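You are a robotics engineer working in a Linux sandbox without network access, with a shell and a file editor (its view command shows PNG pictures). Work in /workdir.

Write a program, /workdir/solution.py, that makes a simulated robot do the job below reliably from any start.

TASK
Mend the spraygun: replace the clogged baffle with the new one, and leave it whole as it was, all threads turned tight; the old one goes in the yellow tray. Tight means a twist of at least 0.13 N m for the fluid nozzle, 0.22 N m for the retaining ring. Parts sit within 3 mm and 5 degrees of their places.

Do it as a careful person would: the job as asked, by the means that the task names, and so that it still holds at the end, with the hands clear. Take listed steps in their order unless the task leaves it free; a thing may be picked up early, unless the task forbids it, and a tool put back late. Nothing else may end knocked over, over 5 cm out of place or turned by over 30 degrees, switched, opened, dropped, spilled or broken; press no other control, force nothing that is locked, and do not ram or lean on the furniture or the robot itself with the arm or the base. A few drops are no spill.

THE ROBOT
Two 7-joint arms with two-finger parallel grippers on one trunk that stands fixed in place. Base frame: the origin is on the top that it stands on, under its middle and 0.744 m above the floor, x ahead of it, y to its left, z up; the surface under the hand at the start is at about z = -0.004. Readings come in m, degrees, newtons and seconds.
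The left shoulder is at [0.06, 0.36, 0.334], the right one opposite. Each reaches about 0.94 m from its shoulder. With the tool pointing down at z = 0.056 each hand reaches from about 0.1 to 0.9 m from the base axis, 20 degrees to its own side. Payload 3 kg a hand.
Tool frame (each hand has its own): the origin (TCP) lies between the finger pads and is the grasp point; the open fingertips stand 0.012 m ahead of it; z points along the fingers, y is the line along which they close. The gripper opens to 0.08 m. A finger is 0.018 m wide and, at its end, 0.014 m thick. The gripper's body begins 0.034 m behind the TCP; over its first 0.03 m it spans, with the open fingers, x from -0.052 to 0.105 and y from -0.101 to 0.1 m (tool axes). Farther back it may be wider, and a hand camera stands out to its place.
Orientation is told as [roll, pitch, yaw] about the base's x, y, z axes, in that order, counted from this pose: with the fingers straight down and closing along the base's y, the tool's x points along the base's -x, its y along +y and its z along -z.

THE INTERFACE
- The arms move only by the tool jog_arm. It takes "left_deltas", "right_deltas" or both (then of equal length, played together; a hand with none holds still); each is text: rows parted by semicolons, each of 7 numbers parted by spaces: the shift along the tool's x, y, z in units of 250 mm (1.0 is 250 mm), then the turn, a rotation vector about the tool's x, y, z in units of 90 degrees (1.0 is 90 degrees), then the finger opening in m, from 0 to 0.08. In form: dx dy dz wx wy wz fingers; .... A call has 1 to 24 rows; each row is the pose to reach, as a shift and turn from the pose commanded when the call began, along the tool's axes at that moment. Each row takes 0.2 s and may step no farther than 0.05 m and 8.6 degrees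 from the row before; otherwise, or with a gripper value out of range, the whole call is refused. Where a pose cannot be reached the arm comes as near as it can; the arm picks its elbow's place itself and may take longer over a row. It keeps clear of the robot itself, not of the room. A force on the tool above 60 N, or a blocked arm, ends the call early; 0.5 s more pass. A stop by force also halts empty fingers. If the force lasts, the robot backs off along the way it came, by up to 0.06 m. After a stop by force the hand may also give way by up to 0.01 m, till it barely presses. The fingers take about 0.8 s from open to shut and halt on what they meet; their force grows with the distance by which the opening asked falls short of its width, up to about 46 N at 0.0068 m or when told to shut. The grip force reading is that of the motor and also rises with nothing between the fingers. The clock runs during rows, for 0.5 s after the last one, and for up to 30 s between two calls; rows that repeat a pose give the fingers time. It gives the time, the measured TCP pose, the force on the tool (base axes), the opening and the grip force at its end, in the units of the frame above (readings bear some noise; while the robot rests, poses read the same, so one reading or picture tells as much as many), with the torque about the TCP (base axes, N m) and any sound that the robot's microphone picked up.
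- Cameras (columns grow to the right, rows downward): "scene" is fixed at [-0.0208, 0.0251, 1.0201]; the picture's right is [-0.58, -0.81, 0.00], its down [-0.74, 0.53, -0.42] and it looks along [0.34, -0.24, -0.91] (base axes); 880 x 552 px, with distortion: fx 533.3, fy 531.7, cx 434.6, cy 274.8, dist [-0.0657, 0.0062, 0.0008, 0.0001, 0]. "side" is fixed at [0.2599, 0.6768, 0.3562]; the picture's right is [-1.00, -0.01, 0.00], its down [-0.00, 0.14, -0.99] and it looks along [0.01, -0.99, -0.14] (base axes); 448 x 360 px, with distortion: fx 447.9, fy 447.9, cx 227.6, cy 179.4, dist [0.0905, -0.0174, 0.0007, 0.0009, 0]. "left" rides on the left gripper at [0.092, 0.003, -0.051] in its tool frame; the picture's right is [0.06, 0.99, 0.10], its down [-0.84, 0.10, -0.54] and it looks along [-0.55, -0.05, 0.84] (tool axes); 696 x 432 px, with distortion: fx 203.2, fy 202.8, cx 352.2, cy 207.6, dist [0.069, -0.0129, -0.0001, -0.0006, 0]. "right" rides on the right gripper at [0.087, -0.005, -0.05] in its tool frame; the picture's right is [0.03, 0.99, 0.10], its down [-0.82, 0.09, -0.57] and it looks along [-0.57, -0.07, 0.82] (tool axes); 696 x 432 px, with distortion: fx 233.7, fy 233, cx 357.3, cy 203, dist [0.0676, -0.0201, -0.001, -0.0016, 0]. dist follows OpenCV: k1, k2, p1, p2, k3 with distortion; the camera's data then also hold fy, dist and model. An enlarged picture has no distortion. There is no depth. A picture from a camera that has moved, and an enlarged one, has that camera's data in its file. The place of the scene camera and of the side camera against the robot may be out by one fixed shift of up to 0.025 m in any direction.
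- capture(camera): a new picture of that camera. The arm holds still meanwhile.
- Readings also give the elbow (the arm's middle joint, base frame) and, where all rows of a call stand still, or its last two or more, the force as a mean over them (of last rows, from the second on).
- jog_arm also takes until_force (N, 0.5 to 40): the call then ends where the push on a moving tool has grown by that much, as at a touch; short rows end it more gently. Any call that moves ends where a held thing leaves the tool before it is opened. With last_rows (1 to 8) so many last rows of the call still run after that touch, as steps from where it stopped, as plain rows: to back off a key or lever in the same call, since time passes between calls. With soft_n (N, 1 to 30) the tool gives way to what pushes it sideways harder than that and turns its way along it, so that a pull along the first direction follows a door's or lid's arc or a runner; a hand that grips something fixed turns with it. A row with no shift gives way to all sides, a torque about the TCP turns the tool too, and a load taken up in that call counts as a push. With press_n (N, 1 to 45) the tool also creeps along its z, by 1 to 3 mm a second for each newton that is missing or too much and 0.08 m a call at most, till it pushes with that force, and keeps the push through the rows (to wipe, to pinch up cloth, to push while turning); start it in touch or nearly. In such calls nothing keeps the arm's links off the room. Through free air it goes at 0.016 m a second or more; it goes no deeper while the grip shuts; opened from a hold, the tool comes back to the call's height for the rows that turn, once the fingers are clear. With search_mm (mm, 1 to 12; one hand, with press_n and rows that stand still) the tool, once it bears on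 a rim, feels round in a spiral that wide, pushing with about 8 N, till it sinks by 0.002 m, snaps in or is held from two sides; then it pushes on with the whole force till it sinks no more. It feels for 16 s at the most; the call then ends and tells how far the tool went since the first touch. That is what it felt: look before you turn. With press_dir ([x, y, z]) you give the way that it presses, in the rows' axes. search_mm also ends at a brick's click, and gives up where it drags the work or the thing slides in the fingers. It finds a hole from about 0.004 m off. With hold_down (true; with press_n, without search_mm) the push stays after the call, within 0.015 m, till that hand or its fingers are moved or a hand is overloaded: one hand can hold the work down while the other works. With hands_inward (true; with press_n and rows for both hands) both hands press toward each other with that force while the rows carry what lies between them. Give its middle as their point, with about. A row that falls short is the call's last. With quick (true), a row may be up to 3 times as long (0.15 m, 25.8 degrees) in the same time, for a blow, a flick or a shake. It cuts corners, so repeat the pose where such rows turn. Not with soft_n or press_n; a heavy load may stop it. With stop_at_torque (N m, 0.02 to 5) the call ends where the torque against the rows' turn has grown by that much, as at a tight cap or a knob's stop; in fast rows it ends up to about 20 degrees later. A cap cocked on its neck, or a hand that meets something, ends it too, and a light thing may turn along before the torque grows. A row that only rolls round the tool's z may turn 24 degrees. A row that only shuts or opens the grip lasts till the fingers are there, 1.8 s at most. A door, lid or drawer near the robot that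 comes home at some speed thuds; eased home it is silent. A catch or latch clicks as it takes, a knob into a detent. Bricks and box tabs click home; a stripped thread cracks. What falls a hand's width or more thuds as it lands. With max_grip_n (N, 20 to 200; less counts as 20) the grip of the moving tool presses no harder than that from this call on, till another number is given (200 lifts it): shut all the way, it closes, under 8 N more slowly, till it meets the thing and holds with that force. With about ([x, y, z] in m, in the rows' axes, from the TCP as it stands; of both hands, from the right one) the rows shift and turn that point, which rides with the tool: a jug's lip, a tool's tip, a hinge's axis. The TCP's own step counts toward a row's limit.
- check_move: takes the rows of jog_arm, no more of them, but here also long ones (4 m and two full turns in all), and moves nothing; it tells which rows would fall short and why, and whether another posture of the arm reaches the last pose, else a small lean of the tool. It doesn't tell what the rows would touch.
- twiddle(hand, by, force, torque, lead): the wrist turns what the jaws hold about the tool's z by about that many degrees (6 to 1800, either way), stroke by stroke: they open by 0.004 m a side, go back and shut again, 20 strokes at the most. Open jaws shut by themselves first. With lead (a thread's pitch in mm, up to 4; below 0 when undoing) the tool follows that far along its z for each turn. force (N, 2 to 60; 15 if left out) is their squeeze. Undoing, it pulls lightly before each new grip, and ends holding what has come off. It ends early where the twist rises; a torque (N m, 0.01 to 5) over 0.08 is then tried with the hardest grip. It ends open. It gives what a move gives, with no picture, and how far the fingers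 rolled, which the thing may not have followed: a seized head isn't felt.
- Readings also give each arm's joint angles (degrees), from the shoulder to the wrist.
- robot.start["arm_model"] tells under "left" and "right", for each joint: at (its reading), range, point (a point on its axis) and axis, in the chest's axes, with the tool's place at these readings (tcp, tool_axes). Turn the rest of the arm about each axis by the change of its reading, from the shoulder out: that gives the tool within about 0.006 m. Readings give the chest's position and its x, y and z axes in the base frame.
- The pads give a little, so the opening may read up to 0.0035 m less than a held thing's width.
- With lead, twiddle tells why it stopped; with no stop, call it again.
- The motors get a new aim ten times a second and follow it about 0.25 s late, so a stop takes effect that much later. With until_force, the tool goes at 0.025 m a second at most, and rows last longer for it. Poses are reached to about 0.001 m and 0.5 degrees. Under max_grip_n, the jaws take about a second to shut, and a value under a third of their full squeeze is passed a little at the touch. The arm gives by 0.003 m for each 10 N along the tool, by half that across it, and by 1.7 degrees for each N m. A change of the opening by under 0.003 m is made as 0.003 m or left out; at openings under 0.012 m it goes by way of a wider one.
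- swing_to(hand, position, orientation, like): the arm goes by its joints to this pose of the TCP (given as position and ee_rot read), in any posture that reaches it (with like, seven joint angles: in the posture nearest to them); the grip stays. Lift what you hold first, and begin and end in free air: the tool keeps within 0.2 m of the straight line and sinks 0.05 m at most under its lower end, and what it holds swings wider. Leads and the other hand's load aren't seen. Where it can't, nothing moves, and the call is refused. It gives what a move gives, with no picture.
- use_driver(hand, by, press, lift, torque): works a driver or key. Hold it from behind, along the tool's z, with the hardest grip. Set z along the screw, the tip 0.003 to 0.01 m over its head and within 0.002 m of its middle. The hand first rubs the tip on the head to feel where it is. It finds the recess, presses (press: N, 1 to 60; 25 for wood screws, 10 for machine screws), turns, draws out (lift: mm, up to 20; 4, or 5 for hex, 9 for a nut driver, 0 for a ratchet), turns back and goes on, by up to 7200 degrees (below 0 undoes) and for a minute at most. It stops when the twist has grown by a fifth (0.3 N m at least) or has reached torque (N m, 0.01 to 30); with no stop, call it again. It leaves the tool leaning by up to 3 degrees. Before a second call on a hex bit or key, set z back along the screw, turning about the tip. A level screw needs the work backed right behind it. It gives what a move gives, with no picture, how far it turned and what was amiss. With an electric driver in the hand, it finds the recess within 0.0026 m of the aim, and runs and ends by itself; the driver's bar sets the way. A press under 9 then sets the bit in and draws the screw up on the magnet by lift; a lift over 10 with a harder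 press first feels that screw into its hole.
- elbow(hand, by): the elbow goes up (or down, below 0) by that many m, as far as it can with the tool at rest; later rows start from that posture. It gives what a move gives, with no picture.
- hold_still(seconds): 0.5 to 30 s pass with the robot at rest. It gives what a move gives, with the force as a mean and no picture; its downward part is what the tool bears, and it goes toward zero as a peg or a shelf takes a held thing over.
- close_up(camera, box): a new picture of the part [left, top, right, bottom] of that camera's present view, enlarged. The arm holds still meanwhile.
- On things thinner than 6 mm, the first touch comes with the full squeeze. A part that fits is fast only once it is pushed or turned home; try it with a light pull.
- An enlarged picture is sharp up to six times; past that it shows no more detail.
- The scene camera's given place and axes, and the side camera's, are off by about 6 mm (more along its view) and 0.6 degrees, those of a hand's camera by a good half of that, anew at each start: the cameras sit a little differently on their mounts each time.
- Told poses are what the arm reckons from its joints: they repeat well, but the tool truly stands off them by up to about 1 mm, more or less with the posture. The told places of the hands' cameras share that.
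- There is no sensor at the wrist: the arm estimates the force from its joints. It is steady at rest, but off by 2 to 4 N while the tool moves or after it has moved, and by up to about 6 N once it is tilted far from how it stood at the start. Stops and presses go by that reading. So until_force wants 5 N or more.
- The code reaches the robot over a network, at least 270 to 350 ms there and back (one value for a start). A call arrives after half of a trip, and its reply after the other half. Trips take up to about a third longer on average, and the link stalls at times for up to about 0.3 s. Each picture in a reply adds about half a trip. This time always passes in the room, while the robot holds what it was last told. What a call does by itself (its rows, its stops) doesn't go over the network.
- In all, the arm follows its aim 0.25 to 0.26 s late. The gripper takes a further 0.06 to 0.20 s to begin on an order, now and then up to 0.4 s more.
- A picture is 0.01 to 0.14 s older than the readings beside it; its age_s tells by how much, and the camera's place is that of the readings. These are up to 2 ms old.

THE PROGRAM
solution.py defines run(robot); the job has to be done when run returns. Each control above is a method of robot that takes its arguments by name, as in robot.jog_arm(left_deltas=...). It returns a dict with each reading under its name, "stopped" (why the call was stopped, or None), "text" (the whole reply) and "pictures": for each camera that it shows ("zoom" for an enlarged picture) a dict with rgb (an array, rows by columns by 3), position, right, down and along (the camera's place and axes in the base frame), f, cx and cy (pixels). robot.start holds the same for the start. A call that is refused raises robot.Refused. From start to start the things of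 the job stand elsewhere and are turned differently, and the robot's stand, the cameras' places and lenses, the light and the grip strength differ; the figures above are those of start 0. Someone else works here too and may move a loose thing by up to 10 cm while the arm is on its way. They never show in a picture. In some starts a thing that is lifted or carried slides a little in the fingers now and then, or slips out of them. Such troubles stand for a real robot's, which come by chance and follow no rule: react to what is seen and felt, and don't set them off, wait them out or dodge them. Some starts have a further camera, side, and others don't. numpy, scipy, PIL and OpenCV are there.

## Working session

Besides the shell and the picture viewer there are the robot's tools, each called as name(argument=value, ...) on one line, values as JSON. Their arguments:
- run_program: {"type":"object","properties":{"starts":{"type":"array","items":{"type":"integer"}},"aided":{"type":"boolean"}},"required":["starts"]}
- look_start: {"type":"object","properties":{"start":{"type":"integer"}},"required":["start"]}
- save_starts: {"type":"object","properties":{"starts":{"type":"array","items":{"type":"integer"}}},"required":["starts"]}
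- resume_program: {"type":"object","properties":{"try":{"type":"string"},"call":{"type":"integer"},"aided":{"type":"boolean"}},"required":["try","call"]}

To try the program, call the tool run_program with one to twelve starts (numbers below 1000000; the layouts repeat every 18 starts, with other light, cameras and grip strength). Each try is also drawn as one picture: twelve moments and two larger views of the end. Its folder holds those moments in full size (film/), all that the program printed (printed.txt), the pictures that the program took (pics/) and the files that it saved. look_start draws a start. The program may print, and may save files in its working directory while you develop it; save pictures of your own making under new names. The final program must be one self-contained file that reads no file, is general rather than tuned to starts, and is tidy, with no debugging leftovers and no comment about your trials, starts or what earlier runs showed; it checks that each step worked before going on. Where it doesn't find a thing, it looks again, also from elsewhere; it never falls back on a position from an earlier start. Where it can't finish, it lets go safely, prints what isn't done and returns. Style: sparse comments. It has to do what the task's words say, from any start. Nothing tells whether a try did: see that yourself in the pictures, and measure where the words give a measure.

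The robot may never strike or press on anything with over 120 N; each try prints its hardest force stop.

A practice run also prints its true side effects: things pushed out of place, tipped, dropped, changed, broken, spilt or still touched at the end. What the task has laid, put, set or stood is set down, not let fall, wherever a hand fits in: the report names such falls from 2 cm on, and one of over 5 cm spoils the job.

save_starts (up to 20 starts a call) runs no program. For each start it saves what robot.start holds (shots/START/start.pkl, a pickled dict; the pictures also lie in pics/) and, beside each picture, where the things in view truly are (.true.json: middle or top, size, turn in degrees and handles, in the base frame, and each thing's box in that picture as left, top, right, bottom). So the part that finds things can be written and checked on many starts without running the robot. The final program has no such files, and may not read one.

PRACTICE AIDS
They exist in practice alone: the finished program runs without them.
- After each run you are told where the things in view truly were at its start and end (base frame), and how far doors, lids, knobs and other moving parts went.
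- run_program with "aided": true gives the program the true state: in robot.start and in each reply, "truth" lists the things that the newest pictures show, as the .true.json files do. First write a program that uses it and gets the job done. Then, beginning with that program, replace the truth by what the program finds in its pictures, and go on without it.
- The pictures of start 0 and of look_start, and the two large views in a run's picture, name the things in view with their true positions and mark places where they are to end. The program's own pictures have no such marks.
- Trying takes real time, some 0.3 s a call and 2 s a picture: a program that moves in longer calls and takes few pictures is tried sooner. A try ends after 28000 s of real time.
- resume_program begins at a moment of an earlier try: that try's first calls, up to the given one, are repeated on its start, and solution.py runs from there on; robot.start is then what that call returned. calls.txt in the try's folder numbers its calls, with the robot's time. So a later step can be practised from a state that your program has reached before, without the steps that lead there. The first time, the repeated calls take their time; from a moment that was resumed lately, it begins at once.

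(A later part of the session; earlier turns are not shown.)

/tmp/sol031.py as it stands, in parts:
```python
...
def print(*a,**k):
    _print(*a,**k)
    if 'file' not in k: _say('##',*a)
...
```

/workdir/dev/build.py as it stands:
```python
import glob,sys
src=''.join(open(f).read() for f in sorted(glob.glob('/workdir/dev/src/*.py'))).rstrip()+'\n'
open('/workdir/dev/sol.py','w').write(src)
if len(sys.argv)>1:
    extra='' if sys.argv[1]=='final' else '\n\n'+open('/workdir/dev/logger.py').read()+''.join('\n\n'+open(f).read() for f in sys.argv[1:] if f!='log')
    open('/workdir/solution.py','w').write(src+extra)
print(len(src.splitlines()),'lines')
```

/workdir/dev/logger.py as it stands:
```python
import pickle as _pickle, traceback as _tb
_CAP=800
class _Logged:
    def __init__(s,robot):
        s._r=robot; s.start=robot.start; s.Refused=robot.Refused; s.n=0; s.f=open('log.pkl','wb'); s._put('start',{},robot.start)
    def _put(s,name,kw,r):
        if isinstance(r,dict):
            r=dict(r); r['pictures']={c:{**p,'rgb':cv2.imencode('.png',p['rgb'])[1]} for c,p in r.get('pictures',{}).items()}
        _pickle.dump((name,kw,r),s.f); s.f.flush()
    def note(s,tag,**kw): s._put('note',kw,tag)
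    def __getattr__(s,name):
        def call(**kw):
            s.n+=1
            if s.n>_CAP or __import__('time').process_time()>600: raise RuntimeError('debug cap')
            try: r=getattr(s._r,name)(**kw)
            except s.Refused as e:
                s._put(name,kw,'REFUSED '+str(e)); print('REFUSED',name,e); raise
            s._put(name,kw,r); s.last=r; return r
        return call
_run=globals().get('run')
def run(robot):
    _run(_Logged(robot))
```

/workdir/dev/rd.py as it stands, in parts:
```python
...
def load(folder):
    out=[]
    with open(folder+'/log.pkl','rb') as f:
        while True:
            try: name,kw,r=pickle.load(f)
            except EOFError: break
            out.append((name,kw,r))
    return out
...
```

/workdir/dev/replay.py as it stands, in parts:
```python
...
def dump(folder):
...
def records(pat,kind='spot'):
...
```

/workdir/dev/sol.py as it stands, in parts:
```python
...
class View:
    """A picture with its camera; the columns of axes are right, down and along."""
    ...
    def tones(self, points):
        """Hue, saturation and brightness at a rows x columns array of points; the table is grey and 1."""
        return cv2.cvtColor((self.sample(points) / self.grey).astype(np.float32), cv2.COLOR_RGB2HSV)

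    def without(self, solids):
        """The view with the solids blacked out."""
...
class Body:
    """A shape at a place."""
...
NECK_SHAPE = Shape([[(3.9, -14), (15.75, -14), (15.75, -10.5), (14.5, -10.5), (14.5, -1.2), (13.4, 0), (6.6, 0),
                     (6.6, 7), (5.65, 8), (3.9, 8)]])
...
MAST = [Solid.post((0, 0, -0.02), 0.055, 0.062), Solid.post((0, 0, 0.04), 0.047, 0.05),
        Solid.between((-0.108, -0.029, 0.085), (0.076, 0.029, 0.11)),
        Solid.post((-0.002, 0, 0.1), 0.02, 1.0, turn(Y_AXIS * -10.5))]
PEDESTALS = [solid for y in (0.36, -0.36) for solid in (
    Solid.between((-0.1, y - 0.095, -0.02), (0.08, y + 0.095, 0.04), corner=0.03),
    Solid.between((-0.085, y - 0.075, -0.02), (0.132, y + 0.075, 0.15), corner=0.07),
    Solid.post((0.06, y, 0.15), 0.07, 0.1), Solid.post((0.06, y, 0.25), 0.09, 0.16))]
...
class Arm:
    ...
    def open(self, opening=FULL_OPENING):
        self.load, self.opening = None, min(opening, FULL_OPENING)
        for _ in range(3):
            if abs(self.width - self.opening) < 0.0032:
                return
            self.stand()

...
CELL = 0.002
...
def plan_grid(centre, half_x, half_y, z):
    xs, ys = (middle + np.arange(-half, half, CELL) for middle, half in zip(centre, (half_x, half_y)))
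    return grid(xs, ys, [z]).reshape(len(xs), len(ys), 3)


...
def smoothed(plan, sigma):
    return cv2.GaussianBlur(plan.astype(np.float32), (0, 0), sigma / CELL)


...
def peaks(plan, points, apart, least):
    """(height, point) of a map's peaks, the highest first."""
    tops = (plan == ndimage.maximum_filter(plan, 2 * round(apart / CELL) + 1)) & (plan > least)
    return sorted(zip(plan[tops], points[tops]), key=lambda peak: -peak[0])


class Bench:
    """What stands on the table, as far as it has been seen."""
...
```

```bash
cd /workdir && cat dev/mk.sh; cat dev/sol.py; python3 - <<'E'
import glob,json,collections
c=collections.defaultdict(list)
for p in glob.glob('shots/*/pics/*scene*.true.json'):
    T=json.load(open(p))
    T=T if isinstance(T,list) else T.get('things',T)
    for t in T: c[t['name']].append((p.split('/')[1],t))
for k,v in c.items(): print(k,len(v),{a:b for a,b in v[0][1].items() if a in('middle','top','size')})
E
```

```text
#!/bin/bash
# usage: mk.sh script "list" [args]  -> runs on two cpus
export OMP_NUM_THREADS=1 OPENBLAS_NUM_THREADS=1; cd /workdir/dev; python3 build.py >/dev/null
s=$1; l=$2; shift; shift
timeout ${TO:-560} python3 $s "list($l)[0::2]" "$@" > /tmp/m0.txt 2>&1 &
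timeout ${TO:-560} python3 $s "list($l)[1::2]" "$@" > /tmp/m1.txt 2>&1; wait; cat /tmp/m0.txt /tmp/m1.txt
"""Mend the spray gun: strip its head, swap the baffle, and build the head up again.

A hand pose is (x, y, z, yaw, tilt): the jaws always close level, and tilt leans the hand about them.
"""
from collections import namedtuple
from functools import lru_cache
from itertools import islice

import cv2
import numpy as np
from scipy import ndimage
from scipy.spatial import ConvexHull, KDTree
from scipy.spatial.transform import Rotation

MM = 0.001
X_AXIS, Y_AXIS, UP = np.eye(3)
FINGERS_DOWN = np.diag([-1.0, 1.0, -1.0])


class Trouble(Exception):
    """A step did not work."""


# ---------------------------------------------------------------- geometry

def unit(v):
    return v / np.maximum(np.linalg.norm(v, axis=-1, keepdims=True), 1e-12)


def wrap(degrees, period=360.0):
    return (degrees + period / 2) % period - period / 2


def heading(degrees):
    return np.array([np.cos(np.radians(degrees)), np.sin(np.radians(degrees)), 0.0])


def bearing(v):
    return np.degrees(np.arctan2(v[1], v[0]))


def level_gap(a, b):
    return np.hypot(a[0] - b[0], a[1] - b[1])


def turn(vector_degrees):
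    return cv2.Rodrigues(np.radians(np.asarray(vector_degrees, float)))[0]


def turn_vector(matrix):
    return Rotation.from_matrix(matrix).as_rotvec(degrees=True)


def make_pose(point, yaw, tilt=0.0):
    return np.array([*point, yaw, tilt], float)


def tool_axes(pose):
    return turn(UP * pose[3]) @ FINGERS_DOWN @ turn(Y_AXIS * pose[4])


def shifted(pose, shift):
    return make_pose(pose[:3] + shift, *pose[3:])


def yawed(pose, degrees):
    return make_pose(pose[:3], pose[3] + degrees, pose[4])


def at_height(pose, z):
    return shifted(pose, UP * (z - pose[2]))


def grid(*ranges):
    return np.stack(np.meshgrid(*ranges, indexing="ij"), -1).reshape(-1, len(ranges))


def along_edges(corners, spacing, closed=True):
    """Points along a polygon's sides, and the sides' directions there."""
    corners = np.asarray(corners, float)
    ends = np.roll(corners, -1, axis=0)
    points, tangents = [], []
    for a, b in list(zip(corners, ends))[:None if closed else -1]:
        n = max(2, round(np.linalg.norm(b - a) / spacing))
        points.append(a + np.outer((np.arange(n) + 0.5) / n, b - a))
        tangents.append(np.tile(unit(b - a), (n, 1)))
    return np.vstack(points), np.vstack(tangents)


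class View:
    """A picture with its camera; the columns of axes are right, down and along."""

    def __init__(self, rgb, origin, axes, focal, centre, dist=None, grey=None):
        self.rgb, self.origin, self.axes = rgb, origin, axes
        self.focal, self.centre, self.dist, self.grey = np.asarray(focal), np.asarray(centre), dist, grey

    @classmethod
    def of(cls, pic):
        axes = Rotation.from_matrix(np.column_stack([pic["right"], pic["down"], pic["along"]])).as_matrix()
        dist = np.array(pic["dist"], float) if pic.get("dist") is not None else None
        return cls(np.asarray(pic["rgb"]), np.array(pic["position"], float), axes,
                   (pic["f"], pic.get("fy", pic["f"])), (pic["cx"], pic["cy"]), dist)

    def placed(self, origin, axes):
        return View(self.rgb, origin, axes, self.focal, self.centre, self.dist, self.grey)

    @property
    def size(self):
        return np.array(self.rgb.shape[1::-1])

    def project(self, points):
        local = (np.asarray(points) - self.origin) @ self.axes
        depth = np.maximum(local[..., 2], 1e-4)
        x, y = local[..., 0] / depth, local[..., 1] / depth
        if self.dist is not None:
            k1, k2, p1, p2, k3 = self.dist
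            x, y = np.clip(x, -9, 9), np.clip(y, -9, 9)
            r2 = np.minimum(x * x + y * y, 3.5)
            gain = 1 + r2 * (k1 + r2 * (k2 + r2 * k3))
            x, y = (x * gain + 2 * p1 * x * y + p2 * (r2 + 2 * x * x),
                    y * gain + p1 * (r2 + 2 * y * y) + 2 * p2 * x * y)
        return np.stack([x, y], -1) * self.focal + self.centre

    def shows(self, points, border=0):
        uv = self.project(points)
        return np.all((uv >= border) & (uv <= self.size - 1 - border), axis=-1)

    def range_to(self, point):
        return np.linalg.norm(point - self.origin)

    def sample(self, points, image=None, border=cv2.BORDER_CONSTANT):
        """Values of the picture (or of an image like it) at a rows x columns array of points."""
        uv = np.clip(self.project(points), -99, 9999).astype(np.float32)
        return cv2.remap(self.rgb if image is None else image, uv, None, cv2.INTER_LINEAR, borderMode=border)

    def tones(self, points):
        """Hue, saturation and brightness at a rows x columns array of points; the table is grey and 1."""
        return cv2.cvtColor((self.sample(points) / self.grey).astype(np.float32), cv2.COLOR_RGB2HSV)

    def without(self, solids):
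        """The view with the solids blacked out."""
        rgb = self.rgb.copy()
        for solid in solids:
            points = solid.filling()
            ahead = unit(points - self.origin) @ self.axes[:, 2] > 0.2
            if ahead.sum() > 2:
                cv2.fillConvexPoly(rgb, cv2.convexHull(self.project(points[ahead]).astype(np.int32)), (0, 0, 0))
        return View(rgb, self.origin, self.axes, self.focal, self.centre, self.dist, self.grey)

    def facing(self, point, half, pixel):
        """The same sight by an ideal camera aimed at the point, with pixels of a given size there."""
        n = 2 * round(half / pixel)
        along = unit(point - self.origin)
        right = unit(np.cross(self.axes[:, 1], along))
        down = np.cross(along, right)
        steps = (np.arange(n) - (n - 1) / 2) * pixel
        plane = point + steps[None, :, None] * right + steps[:, None, None] * down
        shrink = np.linalg.norm(self.project(point + right * pixel) - self.project(point))
        image = self.rgb.astype(np.float32)
        if shrink > 1.2:
            image = cv2.GaussianBlur(image, (0, 0), 0.4 * min(shrink, 12))
        return View(self.sample(plane, image, cv2.BORDER_REPLICATE), self.origin,
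                    np.column_stack([right, down, along]), [self.range_to(point) / pixel] * 2,
                    [(n - 1) / 2] * 2, grey=self.grey)


# ---------------------------------------------------------------- shapes

def circle(radius, centre, spacing):
    angles = np.linspace(0, 2 * np.pi, max(6, round(2 * np.pi * radius / spacing)), endpoint=False)
    out = np.column_stack([np.cos(angles), np.sin(angles), 0 * angles])
    return centre + radius * out, np.cross(UP, out)


def joined(curves):
    return tuple(np.vstack(column) for column in zip(*curves))


class Shape:
    """Turned parts, in mm: anticlockwise outlines of (radius, height), drawn lines and convex lumps."""

    CELL, SPACING = 0.2, 1.2

    def __init__(self, outlines, lines=(), lumps=()):
        self.outlines = [np.array(outline, float) for outline in outlines]
        self.lines, self.lumps = list(lines), list(lumps)
        corners = np.vstack(self.outlines)
        self.radius, self.low = corners[:, 0].max(), corners[:, 1].min()
        self.high = max([corners[:, 1].max()] + [lump[:, 2].max() for lump in lumps])
        curves = [circle(r, UP * z, self.SPACING) for r, z in np.unique(corners, axis=0) if r > 0] + self.lines
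        for lump in self.lumps:
            curves += [along_edges(lump[:4], self.SPACING), along_edges(lump[4:], self.SPACING)]
            curves += [along_edges(lump[i::4], self.SPACING, closed=False) for i in range(4)]
        self.creases = joined(curves)
        self.skin = np.vstack([circle(r, UP * z, 5)[0] for outline in self.outlines
                               for r, z in along_edges(outline, 4)[0]])
        self.planes = [ConvexHull(lump).equations for lump in self.lumps]
        section = np.zeros(self.cells(self.radius, self.high)[::-1] + 3, np.uint8)
        for outline in self.outlines:
            cv2.fillPoly(section, [self.cells(*outline.T).T.astype(np.int32)], 1)
        self.section = cv2.erode(section, np.ones((3, 3))) > 0

    @classmethod
    def stack(cls, *layers):
        return cls([outline + (0, z) for shape, z in layers for outline in shape.outlines],
                   [(points + UP * z, tangents) for shape, z in layers for points, tangents in shape.lines],
                   [lump + UP * z for shape, z in layers for lump in shape.lumps])

    def cells(self, r, z):
        return np.rint([r / self.CELL, (z - self.low) / self.CELL + 2]).astype(int)

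    def contains(self, points):
        column, row = self.cells(np.hypot(points[..., 0], points[..., 1]), points[..., 2])
        rows, columns = self.section.shape
        inside = self.section[np.clip(row, 0, rows - 1), np.minimum(column, columns - 1)]
        for planes in self.planes:
            inside |= (points @ planes[:, :3].T + planes[:, 3]).max(-1) < -0.15
        return inside

    def edges(self, eye):
        """Points and tangents of the creases and contours that can be seen from the eye."""
        curves = [self.creases]
        for outline in self.outlines:
            for (r0, z0), (r1, z1) in zip(outline, np.roll(outline, -1, axis=0)):
                cosine = (r0 + (r1 - r0) * (eye[2] - z0) / max(z1 - z0, 1e-6)) / max(np.hypot(*eye[:2]), 1e-6)
                if z1 - z0 > 1.5 and abs(cosine) < 1:
                    for side in (-1, 1):
                        out = heading(bearing(eye) + side * np.degrees(np.arccos(cosine)))
                        curves.append(along_edges([r0 * out + UP * z0, r1 * out + UP * z1], self.SPACING, False))
        points, tangents = joined(curves)
        seen = self.seen(points, eye)
        return points[seen], tangents[seen]

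    def seen(self, points, eye):
        marches = points[:, None] + unit(eye - points)[:, None] * np.geomspace(0.5, 55, 45)[:, None]
        return ~self.contains(marches).any(1)


class Wire:
    """A shape of lines alone, in mm."""

    def __init__(self, curves):
        self.creases = joined(curves)
        points = self.creases[0]
        self.radius, self.low, self.high = np.hypot(*points[:, :2].T).max(), points[:, 2].min(), points[:, 2].max()
        self.skin = points * [0.8, 0.8, 1]

    def edges(self, eye):
        return self.creases

    def seen(self, points, eye):
        return np.ones(len(points), bool)


class Body:
    """A shape at a place."""

    def __init__(self, shape, origin, axes=None, scale=1.0):
        self.shape, self.origin, self.scale = shape, np.array(origin, float), scale
        self.axes = np.eye(3) if axes is None else axes

    def world(self, points):
        return self.origin + np.asarray(points) @ self.axes.T * self.scale * MM

    def local(self, points):
        return (points - self.origin) @ self.axes / (self.scale * MM)

    def contains(self, points):
        return self.shape.contains(self.local(points))

    def on_axis(self, height):
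        return self.world(UP * height)

    @property
    def middle(self):
        return self.on_axis((self.shape.low + self.shape.high) / 2)

    @property
    def reach(self):
        return np.hypot(self.shape.radius, (self.shape.high - self.shape.low) / 2) * self.scale * MM

    @property
    def yaw(self):
        return bearing(self.axes[:, 0])

    @property
    def lean(self):
        return np.degrees(np.arccos(np.clip(self.axes[2, 2], -1, 1)))

    @property
    def bottom(self):
        return self.world(self.shape.creases[0])[:, 2].min()

    def moved(self, shift=(0, 0, 0), twist=(0, 0, 0), growth=0.0):
        """Shifted, and turned and grown about its middle."""
        rotation, middle = turn(twist), self.middle
        return Body(self.shape, middle + shift + rotation @ (self.origin - middle) * (1 + growth),
                    rotation @ self.axes, self.scale * (1 + growth))

    def edges(self, view, screens=()):
        """The edges, in the shape's own frame, that are in the picture and behind no screen; none of them twice."""
        points, tangents = self.shape.edges(self.local(view.origin))
        world = self.world(points)
        seen = view.shows(world, 3)
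        marches = world[:, None] + unit(view.origin - world)[:, None] * np.geomspace(0.001, 0.08, 30)[:, None]
        for screen in screens:
            seen &= ~screen.contains(marches).any(1)
        near = 0.55 * MM * view.focal[0] / view.range_to(self.middle)
        for first, second in sorted(KDTree(view.project(world)).query_pairs(near)):
            seen[second] &= not seen[first]
        return points[seen], tangents[seen]


def horn(side):
    return np.array([(side * x, y, z) for x, y, z in [
        (4.55, -4, 21.8), (11, -4, 21.8), (11, 4, 21.8), (4.55, 4, 21.8),
        (7.75, -2.7, 29.9), (10.5, -2.7, 29.9), (10.5, 2.7, 29.9), (7.75, 2.7, 29.9)]])


NECK_SHAPE = Shape([[(3.9, -14), (15.75, -14), (15.75, -10.5), (14.5, -10.5), (14.5, -1.2), (13.4, 0), (6.6, 0),
                     (6.6, 7), (5.65, 8), (3.9, 8)]])
BAFFLE_SHAPE = Shape([[(7.1, 0), (12.35, 0), (12.35, 10.3), (7.1, 10.3)]],
                     [circle(1.05, 9.9 * heading(a) + UP * z, 1.2) for a in range(0, 360, 30) for z in (0, 10.3)])
NOZZLE_SHAPE = Shape([[(0, 0.2), (2.6, 0.2), (3.6, 1.2), (3.6, 8.7), (9.27, 8.7), (9.27, 11), (8.4, 11), (8.4, 21),
                       (6.3, 21), (1.1, 28.8), (0, 28.8)]],
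                     [along_edges([8.55 * heading(a) + UP * z for z in (11, 21)], 1.2, False)
                      for a in range(15, 360, 30)])
CAP_SHAPE = Shape([[(10, 0), (13.8, 0), (13.8, 2.6), (12.2, 2.6), (12.2, 20.35), (10.85, 21.8), (2.5, 21.8),
                    (10, 13)]], lumps=[horn(1), horn(-1)])
RING_SHAPE = Shape([[(15.2, 0), (18.6, 0), (19.35, 0.9), (19.35, 20.6), (18.95, 21.9), (17.65, 23.4), (12.85, 23.4),
                     (12.85, 20.5), (15.2, 20.5)]])
BLOCK_SHAPE = Wire([along_edges(side * np.array(line), 2, closed=False) for side in (-1, 1) for line in (
    [(-22.5, 16.6, 0), (22.5, 16.6, 0)], [(25.75, -13.5, 0), (25.75, 13.5, 0)])]
    + [circle(4.7, 0 * UP, 0.7), circle(2.9, (19.1, 0, 1.1), 2), circle(2.9, (-19.1, 0, 1.1), 2)])
PAD_SHAPES = {side: Wire([along_edges(np.array(line) * [1, side, 1], 0.8, closed=False) for line in (
    [(8.85, 8.6, -5.4), (8.85, 8.6, 7)], [(-8.3, 7.65, -6.5), (8.3, 7.65, -6.5)], [(8.4, 1, 8.8), (8.4, 7.6, 8.8)],
    [(-8.85, 0, 0), (-8.85, 0, -6.4), (-8.85, 7.2, -6.4)], [(8.85, 0, -6.4), (8.85, 7.2, -6.4)])]) for side in (-1, 1)}


class Colour(namedtuple("Colour", "hue span saturation brightness")):
    def mask(self, tones):
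        hue, saturation, brightness = np.moveaxis(tones, -1, 0)
        return ((np.abs(wrap(hue - self.hue)) <= self.span) & (saturation == np.clip(saturation, *self.saturation))
< truncated lines 350-2054 >
...t[2] > pose[2] + MM:
            arm.ease_to(pose, 0.002)

    def comes_away(self, arm, part):
        arm.shut(part.grip)
        return not arm.feel(shifted(arm.pose, UP * 0.008), 0.001, 9)

    def unscrew(self, arm, part, pose):
        """A part can catch at the very end of its thread; a quarter turn forward frees it."""
        thread = part.thread
        undone = (part.body.origin - self.bench.seat(part, arm.gun).origin)[2] / MM
        pose = shifted(pose, -UP * undone * MM)
        for _ in range(10):
            if undone > thread.length - 0.8 and self.comes_away(arm, part):
                return
            rolled, stopped = arm.twiddle(by=-1080, force=60, lead=-thread.pitch)
            undone += thread.pitch * rolled / 360
            if "come off" in stopped:
                return
            if arm.point[2] > pose[2] + (thread.length + 4) * MM:
                break
            if "too hard" in stopped and undone > 1:
                arm.twiddle(by=90, force=25, lead=thread.pitch)
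            elif rolled < 500:
                self.recentre(arm, part, shifted(pose, UP * min(undone, thread.length) * MM))
        raise Trouble(f"the {part.name} did not come off its thread")

    def pick(self, part, places):
        threaded = part.thread and OnGun(self.eyes, part).holds(part.body)
        arm, way = self.close_in(part, places, (0,) if threaded else TILTS)
        hold = hold_at(part.body, arm.point, arm.axes)
        if threaded:
            self.unscrew(arm, part, way[2])
        elif abs(arm.shut(part.grip) - part.width * self.bench.scale * MM) > 0.004:
            raise Trouble(f"the fingers did not close on the {part.name}")
        self.lift(arm, part, hold, way)

    def lift(self, arm, part, hold, way):
        arm.load, part.hold, part.body, part.fallen = part, hold, None, False
        start = arm.pose
        arm.move(shifted(start, way[1][:3] - way[2][:3]), shifted(start, way[0][:3] - way[2][:3]), stride=0.006)

    def lower(self, arm, place, pose):
        """Lowers the load till it bears on something; tells whether that is as deep as it should go."""
        entry = shifted(pose, UP * (place.depth + max(place.slack, 0.004)))
        if not arm.ease_to(entry, 0.005):
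            return False
        arm.settle(entry)
        for _ in range(3):
            touched = arm.feel(shifted(pose, -UP * (place.slack + 0.004)), 0.0015 + place.depth / 40)
            if arm.point[2] < pose[2] + place.slack:
                return touched
            arm.move(at_height(pose, arm.point[2] + 0.002))
        if place.depth:
            arm.stand(8, press_n=9, search_mm=3, press_dir=(-UP @ arm.axes).round(3).tolist())
        return arm.point[2] < pose[2] + place.slack

    def put(self, arm, places):
        part = arm.load
        self.eyes.look_in_hand(arm)
        _, way, place, point = self.carry(arm, places)
        place.confirm(arm, point)
        near = [other for other in place.points(arm) if level_gap(other, point) < 0.012]
        if not near:
            raise Trouble(f"the place for the {part.name} has changed")
        lean = way[0][4] - upright_tilt(part.hold)
        self.eyes.look_in_hand(arm)
        tilt = wrap(upright_tilt(part.hold) + lean)
        if abs(tilt - way[0][4]) > 8:
            raise Trouble(f"the {part.name} has turned in the fingers")
        yaw = way[0][3] + min((wrap(yaw - way[0][3]) for yaw in place.yaws(part.hold, tilt)), key=abs)
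        self.set_down(arm, place, place.way(place.pose(part.hold, near[0], yaw, tilt)))

    def set_down(self, arm, place, way):
        part = arm.load
        arm.move(way[0], stride=0.01)
        if not (arm.ease_to(way[1], 0.005) and self.lower(arm, place, way[2])):
            self.hands.failures.append((arm, way[2]))
            if not place.depth:
                place.slack = min(place.slack + 0.003, 0.013)
            arm.move(at_height(arm.pose, max(way[1][2], arm.point[2])), way[0], stride=0.006)
            raise Trouble(f"the {part.name} did not go into its place")
        part.body = place.expected(arm.carried(part.hold))
        place.cost *= 2.5
        arm.open(arm.width + 0.013)
        arm.move(way[1], way[0], stride=0.012)

    def fetch(self, part):
        """Moves a part that no proper grip reaches into the open: by any grip, and lying as it does."""
        for _, arm, way, _ in self.grasps(part, TILTS, anyhow=True)[:8]:
            arm.open(self.opening(part, anyhow=True))
            if self.hands.travel(arm, way):
                self.descend(arm, way)
                arm.shut(part.grip)
                self.lift(arm, part, in_frame(part.body, arm.point, arm.axes), way)
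                setting = self.carry(arm, [Lying(self.eyes, part, [way[0][4] - upright_tilt(part.hold)])])
                self.set_down(arm, setting.place, setting.way)
                return True
        return False

    def drags(self, part):
        """(cost, arm, way) for dragging a part toward more room under one fingertip of the open jaws."""
        body, hands, sweeps, drags = part.body, self.hands, self.bench.ways_out(part), []
        top = np.array([*body.middle[:2], body.world(part.shape.creases[0])[:, 2].max()])
        rim = 0.9 * part.shape.radius * body.scale * MM * (abs(wrap(body.lean, 180)) < 15)

        def presses(tilt):
            for yaw, side in grid(range(0, 360, 5), [-1, 1]):
                fingertip = (-PAD_HALF * np.sign(tilt), side * (FULL_OPENING / 2 + 0.007), PAD_MIDDLE + PAD_HALF)
                point = top - tool_axes(make_pose(top, yaw, tilt)) @ fingertip
                for spot_on_top in [point] + [point + rim * heading(yaw + 90 * i) for i in range(4) if rim]:
                    yield way_to(make_pose(spot_on_top, yaw, tilt), 0.008, 0.05)

        for arm in hands.arms:
            ways = [way + [shifted(way[-1], sweep / 2), shifted(way[-1], sweep)] for tilt in range(-34, 63, 6)
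                    for _, way in hands.ranked(arm, presses(tilt), FULL_OPENING, [part], top) for sweep in sweeps]
            drags += [(cost + 300 * self.bench.crampedness(body.middle + way[4][:3] - way[2][:3]), arm, way)
                      for cost, way in hands.ranked(arm, ways, FULL_OPENING, [part], top, len(sweeps))]
        return sorted(drags, key=lambda drag: drag[0])

    def drag(self, part):
        for _, arm, way in self.drags(part)[:8]:
            arm.open()
            if self.hands.travel(arm, way):
                if arm.ease_to(way[1], 0.005):
                    if arm.feel(shifted(way[2], -UP * 0.0035), 0.0015):
                        arm.move(shifted(arm.pose, -UP * 0.0012))
                    start = arm.pose
                    arm.feel(at_height(way[4], start[2]), 0.003, 20)
                    part.body = part.body.moved(arm.pose[:3] - start[:3])
                    arm.move(at_height(arm.pose, way[1][2]), way[1], way[0], stride=0.01)
                return

    def bring(self, part, *places):
        """Takes a part to one of the places, by way of others if need be, till it is seen there.

        One that has merely fallen there is set down properly.
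        """
        hands, stopovers, tries = self.hands, self.stopovers(part), 0
        for attempts_left in range(self.ATTEMPTS, -1, -1):
            try:
                if not hands.working.load:
                    self.eyes.locate(part)
                    if any(place.holds(part.body) for place in places) and not (part.fallen and attempts_left > 4):
                        return
                    if not attempts_left:
                        break
                    tries = 0
                    self.pick(part, [*places, *stopovers])
                tries += 1
                self.put(hands.working, [*places, *stopovers] if tries % 3 else stopovers)
            except self.troubles as trouble:
                self.recover(trouble)
        raise Trouble(f"the {part.name} could not be brought to its place")

    def stopovers(self, part):
        """Places from which a part can be taken anew, with a better grip."""
        bench, eyes = self.bench, self.eyes
        rests = [InRest(eyes, rest, 300) for rest in (bench.block, bench.old)]
        return ((rests if part is bench.nozzle else [OnTable(eyes, part, 200)])
                + [OnGun(eyes, part, 300), OnItsSide(eyes, part, 600)])

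    def recover(self, trouble):
        print(f"{trouble}; trying again")
        try:
            self.hands.back_off()
        except self.troubles as further:
            print(further)

    def firm_up(self, arm, part, pose):
        """A last slow stroke with the hardest grip, till the twist is ample; a new grip could turn the part back."""
        strokes = ([yawed(pose, first), yawed(pose, last)] for first, last in ((30, -26), (56, 0), (0, -56), (14, -14)))
        for stroke in islice(filter(arm.can_follow, strokes), 1):
            self.recentre(arm, part, stroke[0])
            idle, twists = 5, []
            for step in arm.steps(stroke, 1.0, 2.01):
                if len(twists) == idle:
                    arm.shut(200)
                arm.move(step, trust=0)
                twists.append(arm.read("moment")[2])
                if len(twists) > idle + 1 and np.mean(twists[-2:]) - np.mean(twists[:idle]) > part.thread.torque + 0.27:
                    break

    def tighten(self, part, margin):
        """Screws a part down till it has taken its twist, with a margin, and is seen on its seat."""
        arm, way = self.close_in(part, [], (0,))
        thread, seat = part.thread, self.bench.seat(part, arm.gun)
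        proud, stops = (part.body.origin - seat.origin)[2] / MM, 0
        home = shifted(way[2], -UP * proud * MM)
        for _ in range(14):
            by, force, lead = (360, 25, thread.pitch) if proud > 0 else (120 if stops else 240, 45, 0.2)
            rolled, stopped = arm.twiddle(by=by, force=force, lead=lead, torque=round(margin * thread.torque, 3))
            stops += "torque" in stopped
            proud = 0 if "torque" in stopped else proud - thread.pitch * rolled / 360
            if stops == 2 or proud < -3 * thread.pitch:
                break
            pose = shifted(home, UP * max(proud, 0) * MM)
            if stopped and "torque" not in stopped or np.linalg.norm(arm.point - pose[:3]) > 0.002:
                self.recentre(arm, part, pose)
        self.firm_up(arm, part, home)
        arm.open(self.opening(part))
        arm.move(at_height(arm.pose, way[0][2]), stride=0.012)
        part.body = seat
        if not (self.eyes.look_at(part, arm) and part.body.origin[2] < seat.origin[2] + 1.0 * MM):
            raise Trouble(f"the {part.name} did not screw down to its seat")
        if not stops:
            raise Trouble(f"the {part.name} did not take its twist")

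    def cap_is_square(self):
        cap = self.bench.cap
        if not self.eyes.look_at(cap):
            raise Trouble("the air cap is not seen under the ring")
        return abs(self.bench.cap_turn(cap.body)) < 3

    def square_cap(self):
        """The ring can drag the air cap round; its horns have to point as they did."""
        cap = self.bench.cap
        for _ in range(3):
            if self.cap_is_square():
                return
            arm, way = self.close_in(cap, [], (0,))
            arm.shut(cap.grip)
            arm.move(yawed(way[2], -self.bench.cap_turn(cap.body)))
            arm.open(self.opening(cap))
            arm.move(at_height(arm.pose, way[0][2]), stride=0.012)

    def fit(self, part):
        for margin in (1.6, 1.6, 1.3, 1.1):
            self.bring(part, OnGun(self.eyes, part))
            try:
                if part is self.bench.ring:
                    self.square_cap()
                if part.thread:
                    self.tighten(part, margin)
                if part is not self.bench.ring or self.cap_is_square():
                    return
            except self.troubles as trouble:
                self.recover(trouble)
        raise Trouble(f"the {part.name} does not sit as it should")

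    def take_nozzle_out(self):
        """The nozzle waits in its rest or, where no hand gets at that, in the new baffle."""
        bench, eyes = self.bench, self.eyes
        rests = [InRest(eyes, bench.block), InRest(eyes, bench.new, 150)]
        for _ in range(3):
            if self.plan(bench.nozzle, rests, (0,)):
                break
            self.bring(bench.new, Elsewhere(eyes, bench.new))
        self.bring(bench.nozzle, *rests)

    def fit_baffle(self):
        bench = self.bench
        if bench.new in bench.stacked(bench.nozzle):
            self.bring(bench.nozzle, InRest(self.eyes, bench.old))
        self.fit(bench.new)

    def steps(self):
        bench, eyes = self.bench, self.eyes
        return [("find the gun", eyes.take_stock),
                ("find the new baffle", lambda: eyes.locate(bench.new)),
                ("take the retaining ring off", lambda: self.bring(bench.ring, OnTable(eyes, bench.ring))),
                ("take the air cap off", lambda: self.bring(bench.cap, OnTable(eyes, bench.cap))),
                ("take the fluid nozzle out", self.take_nozzle_out),
                ("put the clogged baffle in the tray", lambda: self.bring(bench.old, InTray(eyes, bench.old))),
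                ("fit the new baffle", self.fit_baffle),
                ("fit and tighten the fluid nozzle", lambda: self.fit(bench.nozzle)),
                ("fit the air cap", lambda: self.fit(bench.cap)),
                ("fit and tighten the retaining ring", lambda: self.fit(bench.ring)),
                ("see that the clogged baffle is in the tray", lambda: self.bring(bench.old, InTray(eyes, bench.old)))]

    def leave(self):
        """Sets down what is still held, at worst straight under the hand, and takes the hands clear."""
        for attempt in range(5):
            try:
                arm = self.hands.working
                if arm.load and attempt < 2:
                    self.put(arm, self.stopovers(arm.load))
                elif arm.load:
                    start = arm.pose
                    arm.feel(at_height(start, self.bench.table), 0.005)
                    arm.open(arm.width + 0.013)
                    arm.move(start, stride=0.012)
                return self.hands.send(arm, ASIDE)
            except self.troubles as trouble:
                self.recover(trouble)


def run(robot):
    job = Job(robot)
    steps = job.steps()
    try:
        while steps:
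            steps[0][1]()
            print(f"done: {steps.pop(0)[0]}")
    except job.troubles as trouble:
        print(f"stopped: {trouble}")
        print("not done: " + "; ".join(name for name, _ in steps))
    job.leave()
baffle 36 {'size': [0.025, 0.025, 0.01]}
air cap 36 {'size': [0.028, 0.028, 0.031]}
retaining ring 36 {'size': [0.039, 0.039, 0.024]}
yellow tray 43 {'top': [0.257, -0.326, 0.002], 'size': [0.121, 0.089]}
leaflet 30 {'size': [0.389, 0.178, 0.246]}
cleaner tin 5 {'size': [0.105, 0.105, 0.131]}
```

```bash
cd /workdir; cd dev; python3 replay.py "[63,62,54,64]" 050 130 2>&1 | tail -3; cat > /tmp/t50.py <<'E'
import sys; sys.path.insert(0,'/workdir/dev')
from replay import *
import sol, pickle
seen=set(); out=[]
for pat in ['050_*','042_*','039_*','037_*','035_*','030_*','031_*']:
  for p in sorted(glob.glob('/workdir/data/'+pat+'.pkl')):
    name=p.split('/')[-1][:-4]
    for r in records(name,'survey'):
        b=r['bench']
        if b.tray is None: continue
        n=int(name.split('start')[1])
        t=[v for k,v in r['truth'].items() if 'tin' in k.split()]
        print(name,n%18,[list(np.round(s.centre[:2],2)) for s in getattr(b,'tins',[])],[ (v.get('middle') or v) for v in t], [k for k in r['truth'] if k not in ('baffle','air cap','retaining ring','yellow tray','leaflet','cleaner tin')][:0])
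        out.append((name,[(cv2.imencode('.png',v.rgb)[1],v.origin,v.axes,v.focal,v.centre,v.dist,v.grey) for v in r['views']],b.gun.origin,b.gun.axes,b.table,b.scale,b.easel,b.tray,r['truth']))
        break
pickle.dump(out,open('/workdir/data/surveys.bin','wb'))
print({k for o in out for k in o[-1]})
E
python3 /tmp/t50.py 2>&1 | sed 's/np.float64//g' | cut -c1-150 | awk 'NR<=32 || /^\{/'
```

```text
050_start54 0 [[(0.66), (0.39)], [(1.0), (-0.01)]] [] []
050_start62 8 [[(0.67), (0.3)]] [] []
050_start63 9 [[(0.63), (-0.61)]] [{'name': 'cleaner tin', 'centre': [0.541, 0.517, 0.055], 'size': [0.106, 0.106, 0.129], 'yaw': -99.0, 'tilt': 0, 'f
050_start64 10 [] [] []
042_start176 14 [] [{'name': 'cleaner tin', 'centre': [0.576, 0.4, 0.053], 'size': [0.109, 0.109, 0.12], 'yaw': -64.0, 'tilt': 0, 'foot_top_z': [-0.00
042_start177 15 [[(0.53), (0.37)]] [{'name': 'cleaner tin', 'centre': [0.533, 0.412, 0.054], 'size': [0.113, 0.113, 0.117], 'yaw': -126.0, 'tilt': 0, 
042_start178 16 [[(0.67), (0.41)]] [] []
042_start179 17 [[(0.57), (0.39)]] [{'name': 'cleaner tin', 'centre': [0.568, 0.435, 0.054], 'size': [0.108, 0.108, 0.121], 'yaw': -84.0, 'tilt': 0, '
042_start180 0 [[(0.66), (0.42)], [(1.0), (-0.01)]] [] []
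042_start181 1 [[(0.1), (0.6)]] [{'name': 'cleaner tin', 'centre': [0.127, 0.592, 0.067], 'size': [0.104, 0.104, 0.134], 'yaw': 3.0, 'tilt': 0, 'foot_
042_start182 2 [[(0.6), (0.3)]] [{'name': 'cleaner tin', 'centre': [0.59, 0.315, 0.06], 'size': [0.108, 0.108, 0.132], 'yaw': -50.0, 'tilt': 0, 'foot_
042_start183 3 [[(0.61), (0.36)]] [{'name': 'cleaner tin', 'centre': [0.617, 0.402, 0.057], 'size': [0.11, 0.11, 0.118], 'yaw': -99.0, 'tilt': 0, 'foo
042_start184 4 [[(0.23), (0.48)]] [{'name': 'cleaner tin', 'centre': [0.219, 0.492, 0.057], 'size': [0.107, 0.107, 0.133], 'yaw': -43.0, 'tilt': 0, 'f
042_start185 5 [[(0.61), (0.29)], [(0.99), (-0.05)]] [{'name': 'cleaner tin', 'centre': [0.599, 0.3, 0.061], 'size': [0.105, 0.105, 0.131], 'yaw': -30
039_start150 6 [[(0.08), (-0.55)], [(0.18), (0.58)]] [] []
039_start151 7 [[(0.54), (0.42)]] [{'name': 'cleaner tin', 'centre': [0.534, 0.424, 0.061], 'size': [0.112, 0.112, 0.128], 'yaw': -110.0, 'tilt': 0, '
039_start152 8 [[(0.7), (0.31)]] [] []
039_start153 9 [[(0.54), (0.49)]] [{'name': 'cleaner tin', 'centre': [0.541, 0.517, 0.055], 'size': [0.106, 0.106, 0.129], 'yaw': -99.0, 'tilt': 0, 'f
039_start154 10 [] [] []
039_start157 13 [[(0.14), (0.5)], [(0.6), (0.18)], [(0.81), (-0.04)]] [] []
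039_start160 16 [[(0.66), (0.38)]] [] []
037_start114 6 [[(0.08), (-0.55)], [(0.18), (0.58)], [(-0.08), (-0.33)]] [] []
037_start115 7 [[(0.54), (0.42)]] [{'name': 'cleaner tin', 'centre': [0.534, 0.424, 0.061], 'size': [0.112, 0.112, 0.128], 'yaw': -110.0, 'tilt': 0, '
037_start127 1 [[(0.11), (0.6)]] [{'name': 'cleaner tin', 'centre': [0.127, 0.592, 0.067], 'size': [0.104, 0.104, 0.134], 'yaw': 3.0, 'tilt': 0, 'foot
037_start128 2 [[(0.6), (0.31)]] [{'name': 'cleaner tin', 'centre': [0.59, 0.316, 0.06], 'size': [0.108, 0.108, 0.132], 'yaw': -50.0, 'tilt': 0, 'foot
037_start130 4 [[(0.2), (0.49)]] [{'name': 'cleaner tin', 'centre': [0.219, 0.492, 0.057], 'size': [0.107, 0.107, 0.133], 'yaw': -43.0, 'tilt': 0, 'fo
037_start132 6 [[(0.08), (-0.55)], [(0.18), (0.58)]] [] []
037_start134 8 [[(0.7), (0.31)]] [] []
037_start135 9 [] [{'name': 'cleaner tin', 'centre': [0.541, 0.517, 0.055], 'size': [0.106, 0.106, 0.129], 'yaw': -99.0, 'tilt': 0, 'foot_top_z': [-0.
037_start136 10 [] [] []
037_start137 11 [[(0.04), (-0.52)]] [] []
037_start144 0 [[(1.0), (0.53)], [(0.67), (0.42)], [(1.0), (-0.01)]] [] []
{'yellow tray', 'baffle', 'fluid nozzle', 'leaflet', 'retaining ring', 'cleaner tin', 'air cap'}
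```

```bash
cd /workdir/dev; cat > /tmp/t51.py <<'E'
import sys; sys.path.insert(0,'/workdir/dev')
import pickle, sol
from sol import *
D=pickle.load(open('/workdir/data/surveys.bin','rb'))
def tins(b,views):
    points = plan_grid(b.gun.origin, 0.7, 0.7, b.table + 0.125)
    plans=[]
    for view in views:
        light = smoothed(view.without(b.easel + MAST + PEDESTALS).tones(points)[..., 2], 0.003)
        def at(side, r): return np.roll(light, np.rint(side[:2] * r / CELL).astype(int), (0, 1))
        steps=[np.clip(at(side,0.044)-np.maximum(at(side,0.066),0.9),0,0.3) for side in map(heading, range(0,360,20))]
        plans.append(smoothed(np.sort(steps,axis=0)[:12].mean(0),0.004))
    return [(round(float(h),2),np.round(p[:2],3).tolist()) for h,p in peaks(np.max(plans,axis=0),points,0.1,0.05)]
import collections
T={}
for o in D:
    if 'cleaner tin' in o[-1]: T[int(o[0].split('start')[1])%18]=o[-1]['cleaner tin']['centre'][:2]
for name,vs,go,ga,table,scale,easel,tray,truth in sorted(D,key=lambda o:int(o[0].split('start')[1])%18):
    b=Bench(); b.gun=Body(NECK_SHAPE,go,ga,scale); b.table=table; b.scale=scale; b.easel=easel
    views=[View(cv2.imdecode(v[0],1),*v[1:]) for v in vs]
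    L=int(name.split('start')[1])%18
    print(L,name[:3],T.get(L),tins(b,views)[:3])
E
python3 build.py >/dev/null; python3 /tmp/t51.py | cut -c1-120
```

```text
0 050 None [(0.3, [0.648, 0.424]), (0.12, [0.15, -0.136]), (0.07, [0.948, 0.11])]
0 042 None [(0.3, [0.651, 0.424]), (0.1, [-0.063, 0.122]), (0.09, [-0.067, -0.48])]
0 037 None [(0.3, [0.649, 0.424]), (0.15, [0.155, -0.158]), (0.14, [0.217, -0.028])]
0 035 None [(0.3, [0.651, 0.424]), (0.1, [0.133, -0.156]), (0.1, [0.009, 0.196])]
0 030 None [(0.3, [0.651, 0.424]), (0.15, [0.137, -0.144]), (0.13, [-0.163, -0.348])]
0 031 None [(0.3, [0.651, 0.424]), (0.15, [0.139, -0.144]), (0.13, [-0.161, -0.344])]
1 042 [0.127, 0.592] [(0.3, [0.116, 0.596]), (0.17, [0.288, -0.22]), (0.12, [0.766, -0.398])]
1 037 [0.127, 0.592] [(0.22, [0.114, 0.596]), (0.11, [-0.098, 0.456]), (0.11, [0.75, -0.204])]
1 030 [0.127, 0.592] [(0.17, [0.774, -0.348]), (0.15, [0.264, -0.238]), (0.13, [-0.05, 0.144])]
2 042 [0.59, 0.316] [(0.3, [0.602, 0.324]), (0.1, [-0.162, 0.282]), (0.1, [-0.12, 0.448])]
2 037 [0.59, 0.316] [(0.29, [0.596, 0.312]), (0.11, [0.152, -0.13]), (0.06, [0.214, -0.7])]
2 030 [0.59, 0.316] [(0.25, [0.596, 0.314]), (0.18, [0.176, -0.118]), (0.17, [0.192, 0.004])]
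3 042 [0.617, 0.403] [(0.3, [0.616, 0.404]), (0.14, [0.284, -0.158]), (0.11, [0.242, -0.296])]
3 035 [0.617, 0.403] [(0.3, [0.614, 0.404]), (0.12, [0.22, -0.278]), (0.09, [0.598, -0.298])]
3 031 [0.617, 0.403] [(0.3, [0.615, 0.406]), (0.19, [0.285, -0.158]), (0.14, [0.217, -0.298])]
4 042 [0.219, 0.492] [(0.3, [0.226, 0.509]), (0.12, [-0.078, -0.185]), (0.12, [0.508, -0.729])]
4 037 [0.219, 0.492] [(0.3, [0.217, 0.511]), (0.21, [0.457, -0.285]), (0.16, [0.841, -0.463])]
4 031 [0.219, 0.492] [(0.3, [0.218, 0.509]), (0.12, [-0.46, -0.191]), (0.11, [0.716, -0.729])]
5 042 [0.599, 0.3] [(0.3, [0.615, 0.313]), (0.15, [0.245, -0.311]), (0.08, [-0.061, -0.483])]
5 037 [0.599, 0.3] [(0.25, [0.605, 0.297]), (0.18, [0.269, -0.291]), (0.12, [0.683, -0.527])]
5 035 [0.599, 0.3] [(0.24, [0.609, 0.297]), (0.1, [-0.043, -0.121]), (0.07, [-0.161, -0.025])]
5 030 [0.599, 0.3] [(0.23, [0.601, 0.299]), (0.12, [0.075, -0.573]), (0.11, [-0.063, 0.211])]
6 039 None [(0.3, [0.095, -0.546]), (0.17, [0.209, 0.196]), (0.13, [0.217, 0.078])]
6 037 None [(0.29, [0.093, -0.543]), (0.18, [0.201, 0.211]), (0.11, [-0.427, -0.003])]
6 037 None [(0.29, [0.089, -0.549]), (0.13, [0.195, 0.197]), (0.12, [-0.491, 0.325])]
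6 035 None [(0.3, [0.093, -0.543]), (0.18, [0.201, 0.211]), (0.11, [-0.427, -0.003])]
6 030 None [(0.29, [0.091, -0.549]), (0.18, [-0.493, 0.317]), (0.14, [-0.171, 0.619])]
6 031 None [(0.3, [0.093, -0.547]), (0.18, [-0.493, 0.317]), (0.14, [-0.171, 0.619])]
7 039 [0.534, 0.424] [(0.3, [0.539, 0.428]), (0.06, [0.041, -0.152])]
7 037 [0.534, 0.424] [(0.3, [0.537, 0.424]), (0.07, [0.045, -0.166])]
7 035 [0.534, 0.424] [(0.3, [0.537, 0.426]), (0.07, [0.045, -0.166])]
7 030 [0.534, 0.424] [(0.3, [0.535, 0.424]), (0.25, [0.043, -0.14]), (0.19, [-0.033, 0.142])]
8 050 None [(0.29, [0.68, 0.319]), (0.1, [0.352, -0.545]), (0.1, [0.112, -0.145])]
8 039 None [(0.3, [0.695, 0.325]), (0.22, [0.089, -0.157]), (0.14, [-0.245, -0.687])]
8 037 None [(0.3, [0.693, 0.327]), (0.23, [0.077, -0.163]), (0.11, [0.177, -0.033])]
8 030 None [(0.3, [0.695, 0.325]), (0.11, [0.091, -0.165]), (0.08, [0.631, -0.469])]
9 050 [0.541, 0.517] [(0.3, [0.542, 0.517]), (0.17, [-0.088, 0.475]), (0.15, [0.268, -0.411])]
9 039 [0.541, 0.517] [(0.3, [0.542, 0.519]), (0.22, [0.056, -0.165]), (0.16, [0.15, -0.023])]
9 037 [0.541, 0.517] [(0.3, [0.553, 0.533]), (0.18, [0.067, -0.177]), (0.1, [-0.101, 0.461])]
9 030 [0.541, 0.517] [(0.3, [0.542, 0.513]), (0.26, [0.104, -0.151]), (0.19, [-0.066, 0.115])]
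10 050 None [(0.1, [0.186, -0.026]), (0.09, [-0.228, 0.496]), (0.08, [0.192, 0.094])]
10 039 None [(0.15, [0.442, 0.554]), (0.13, [0.206, 0.076]), (0.13, [0.426, 0.384])]
10 037 None [(0.23, [0.153, 0.122]), (0.13, [0.423, 0.386]), (0.12, [0.731, 0.02])]
10 035 None [(0.11, [0.439, 0.572]), (0.09, [0.225, 0.11]), (0.09, [0.151, -0.186])]
10 030 None [(0.13, [0.424, 0.562]), (0.09, [0.698, -0.354]), (0.09, [0.214, -0.284])]
10 031 None [(0.13, [0.424, 0.562]), (0.08, [0.182, 0.094]), (0.08, [0.696, -0.354])]
11 037 None [(0.24, [0.062, -0.518]), (0.22, [0.508, 0.126]), (0.2, [0.47, 0.016])]
11 030 None [(0.29, [0.058, -0.522]), (0.17, [0.472, 0.012]), (0.17, [0.514, 0.144])]
12 035 None [(0.21, [0.024, -0.173]), (0.12, [0.272, 0.335]), (0.1, [0.202, 0.487])]
12 031 None [(0.3, [0.201, 0.487]), (0.21, [0.035, -0.181]), (0.15, [-0.511, 0.481])]
13 039 None [(0.3, [0.151, 0.502]), (0.11, [0.513, -0.256]), (0.1, [-0.009, -0.624])]
13 035 None [(0.2, [0.151, 0.502]), (0.17, [0.307, -0.026]), (0.16, [0.121, 0.252])]
13 030 None [(0.19, [0.151, 0.504]), (0.11, [0.309, -0.294]), (0.1, [0.769, -0.434])]
14 042 [0.576, 0.4] [(0.3, [0.574, 0.402]), (0.16, [0.276, -0.158]), (0.13, [0.202, -0.278])]
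14 035 [0.576, 0.4] [(0.3, [0.574, 0.4]), (0.15, [0.272, -0.156]), (0.14, [0.208, -0.274])]
15 042 [0.533, 0.412] [(0.3, [0.531, 0.414]), (0.12, [0.267, -0.13]), (0.06, [0.671, 0.556])]
15 035 [0.533, 0.412] [(0.3, [0.529, 0.414]), (0.25, [0.257, -0.12]), (0.2, [0.207, -0.282])]
15 030 [0.533, 0.412] [(0.3, [0.531, 0.414]), (0.08, [0.667, 0.542]), (0.06, [-0.059, -0.14])]
16 042 None [(0.3, [0.661, 0.406]), (0.09, [0.603, -0.556]), (0.09, [0.269, -0.15])]
16 039 None [(0.29, [0.659, 0.418]), (0.07, [0.135, -0.656]), (0.06, [-0.067, 0.204])]
16 035 None [(0.29, [0.657, 0.408]), (0.11, [0.223, -0.288]), (0.08, [-0.071, 0.206])]
16 031 None [(0.3, [0.671, 0.414]), (0.15, [0.265, -0.144]), (0.1, [0.133, -0.516])]
17 042 [0.568, 0.435] [(0.3, [0.572, 0.443]), (0.21, [0.278, -0.275]), (0.09, [0.34, -0.131])]
17 035 [0.568, 0.435] [(0.3, [0.569, 0.434]), (0.13, [0.263, -0.252]), (0.08, [0.571, 0.23])]
17 031 [0.568, 0.435] [(0.3, [0.569, 0.436]), (0.16, [-0.067, -0.196]), (0.05, [0.565, 0.156])]
```

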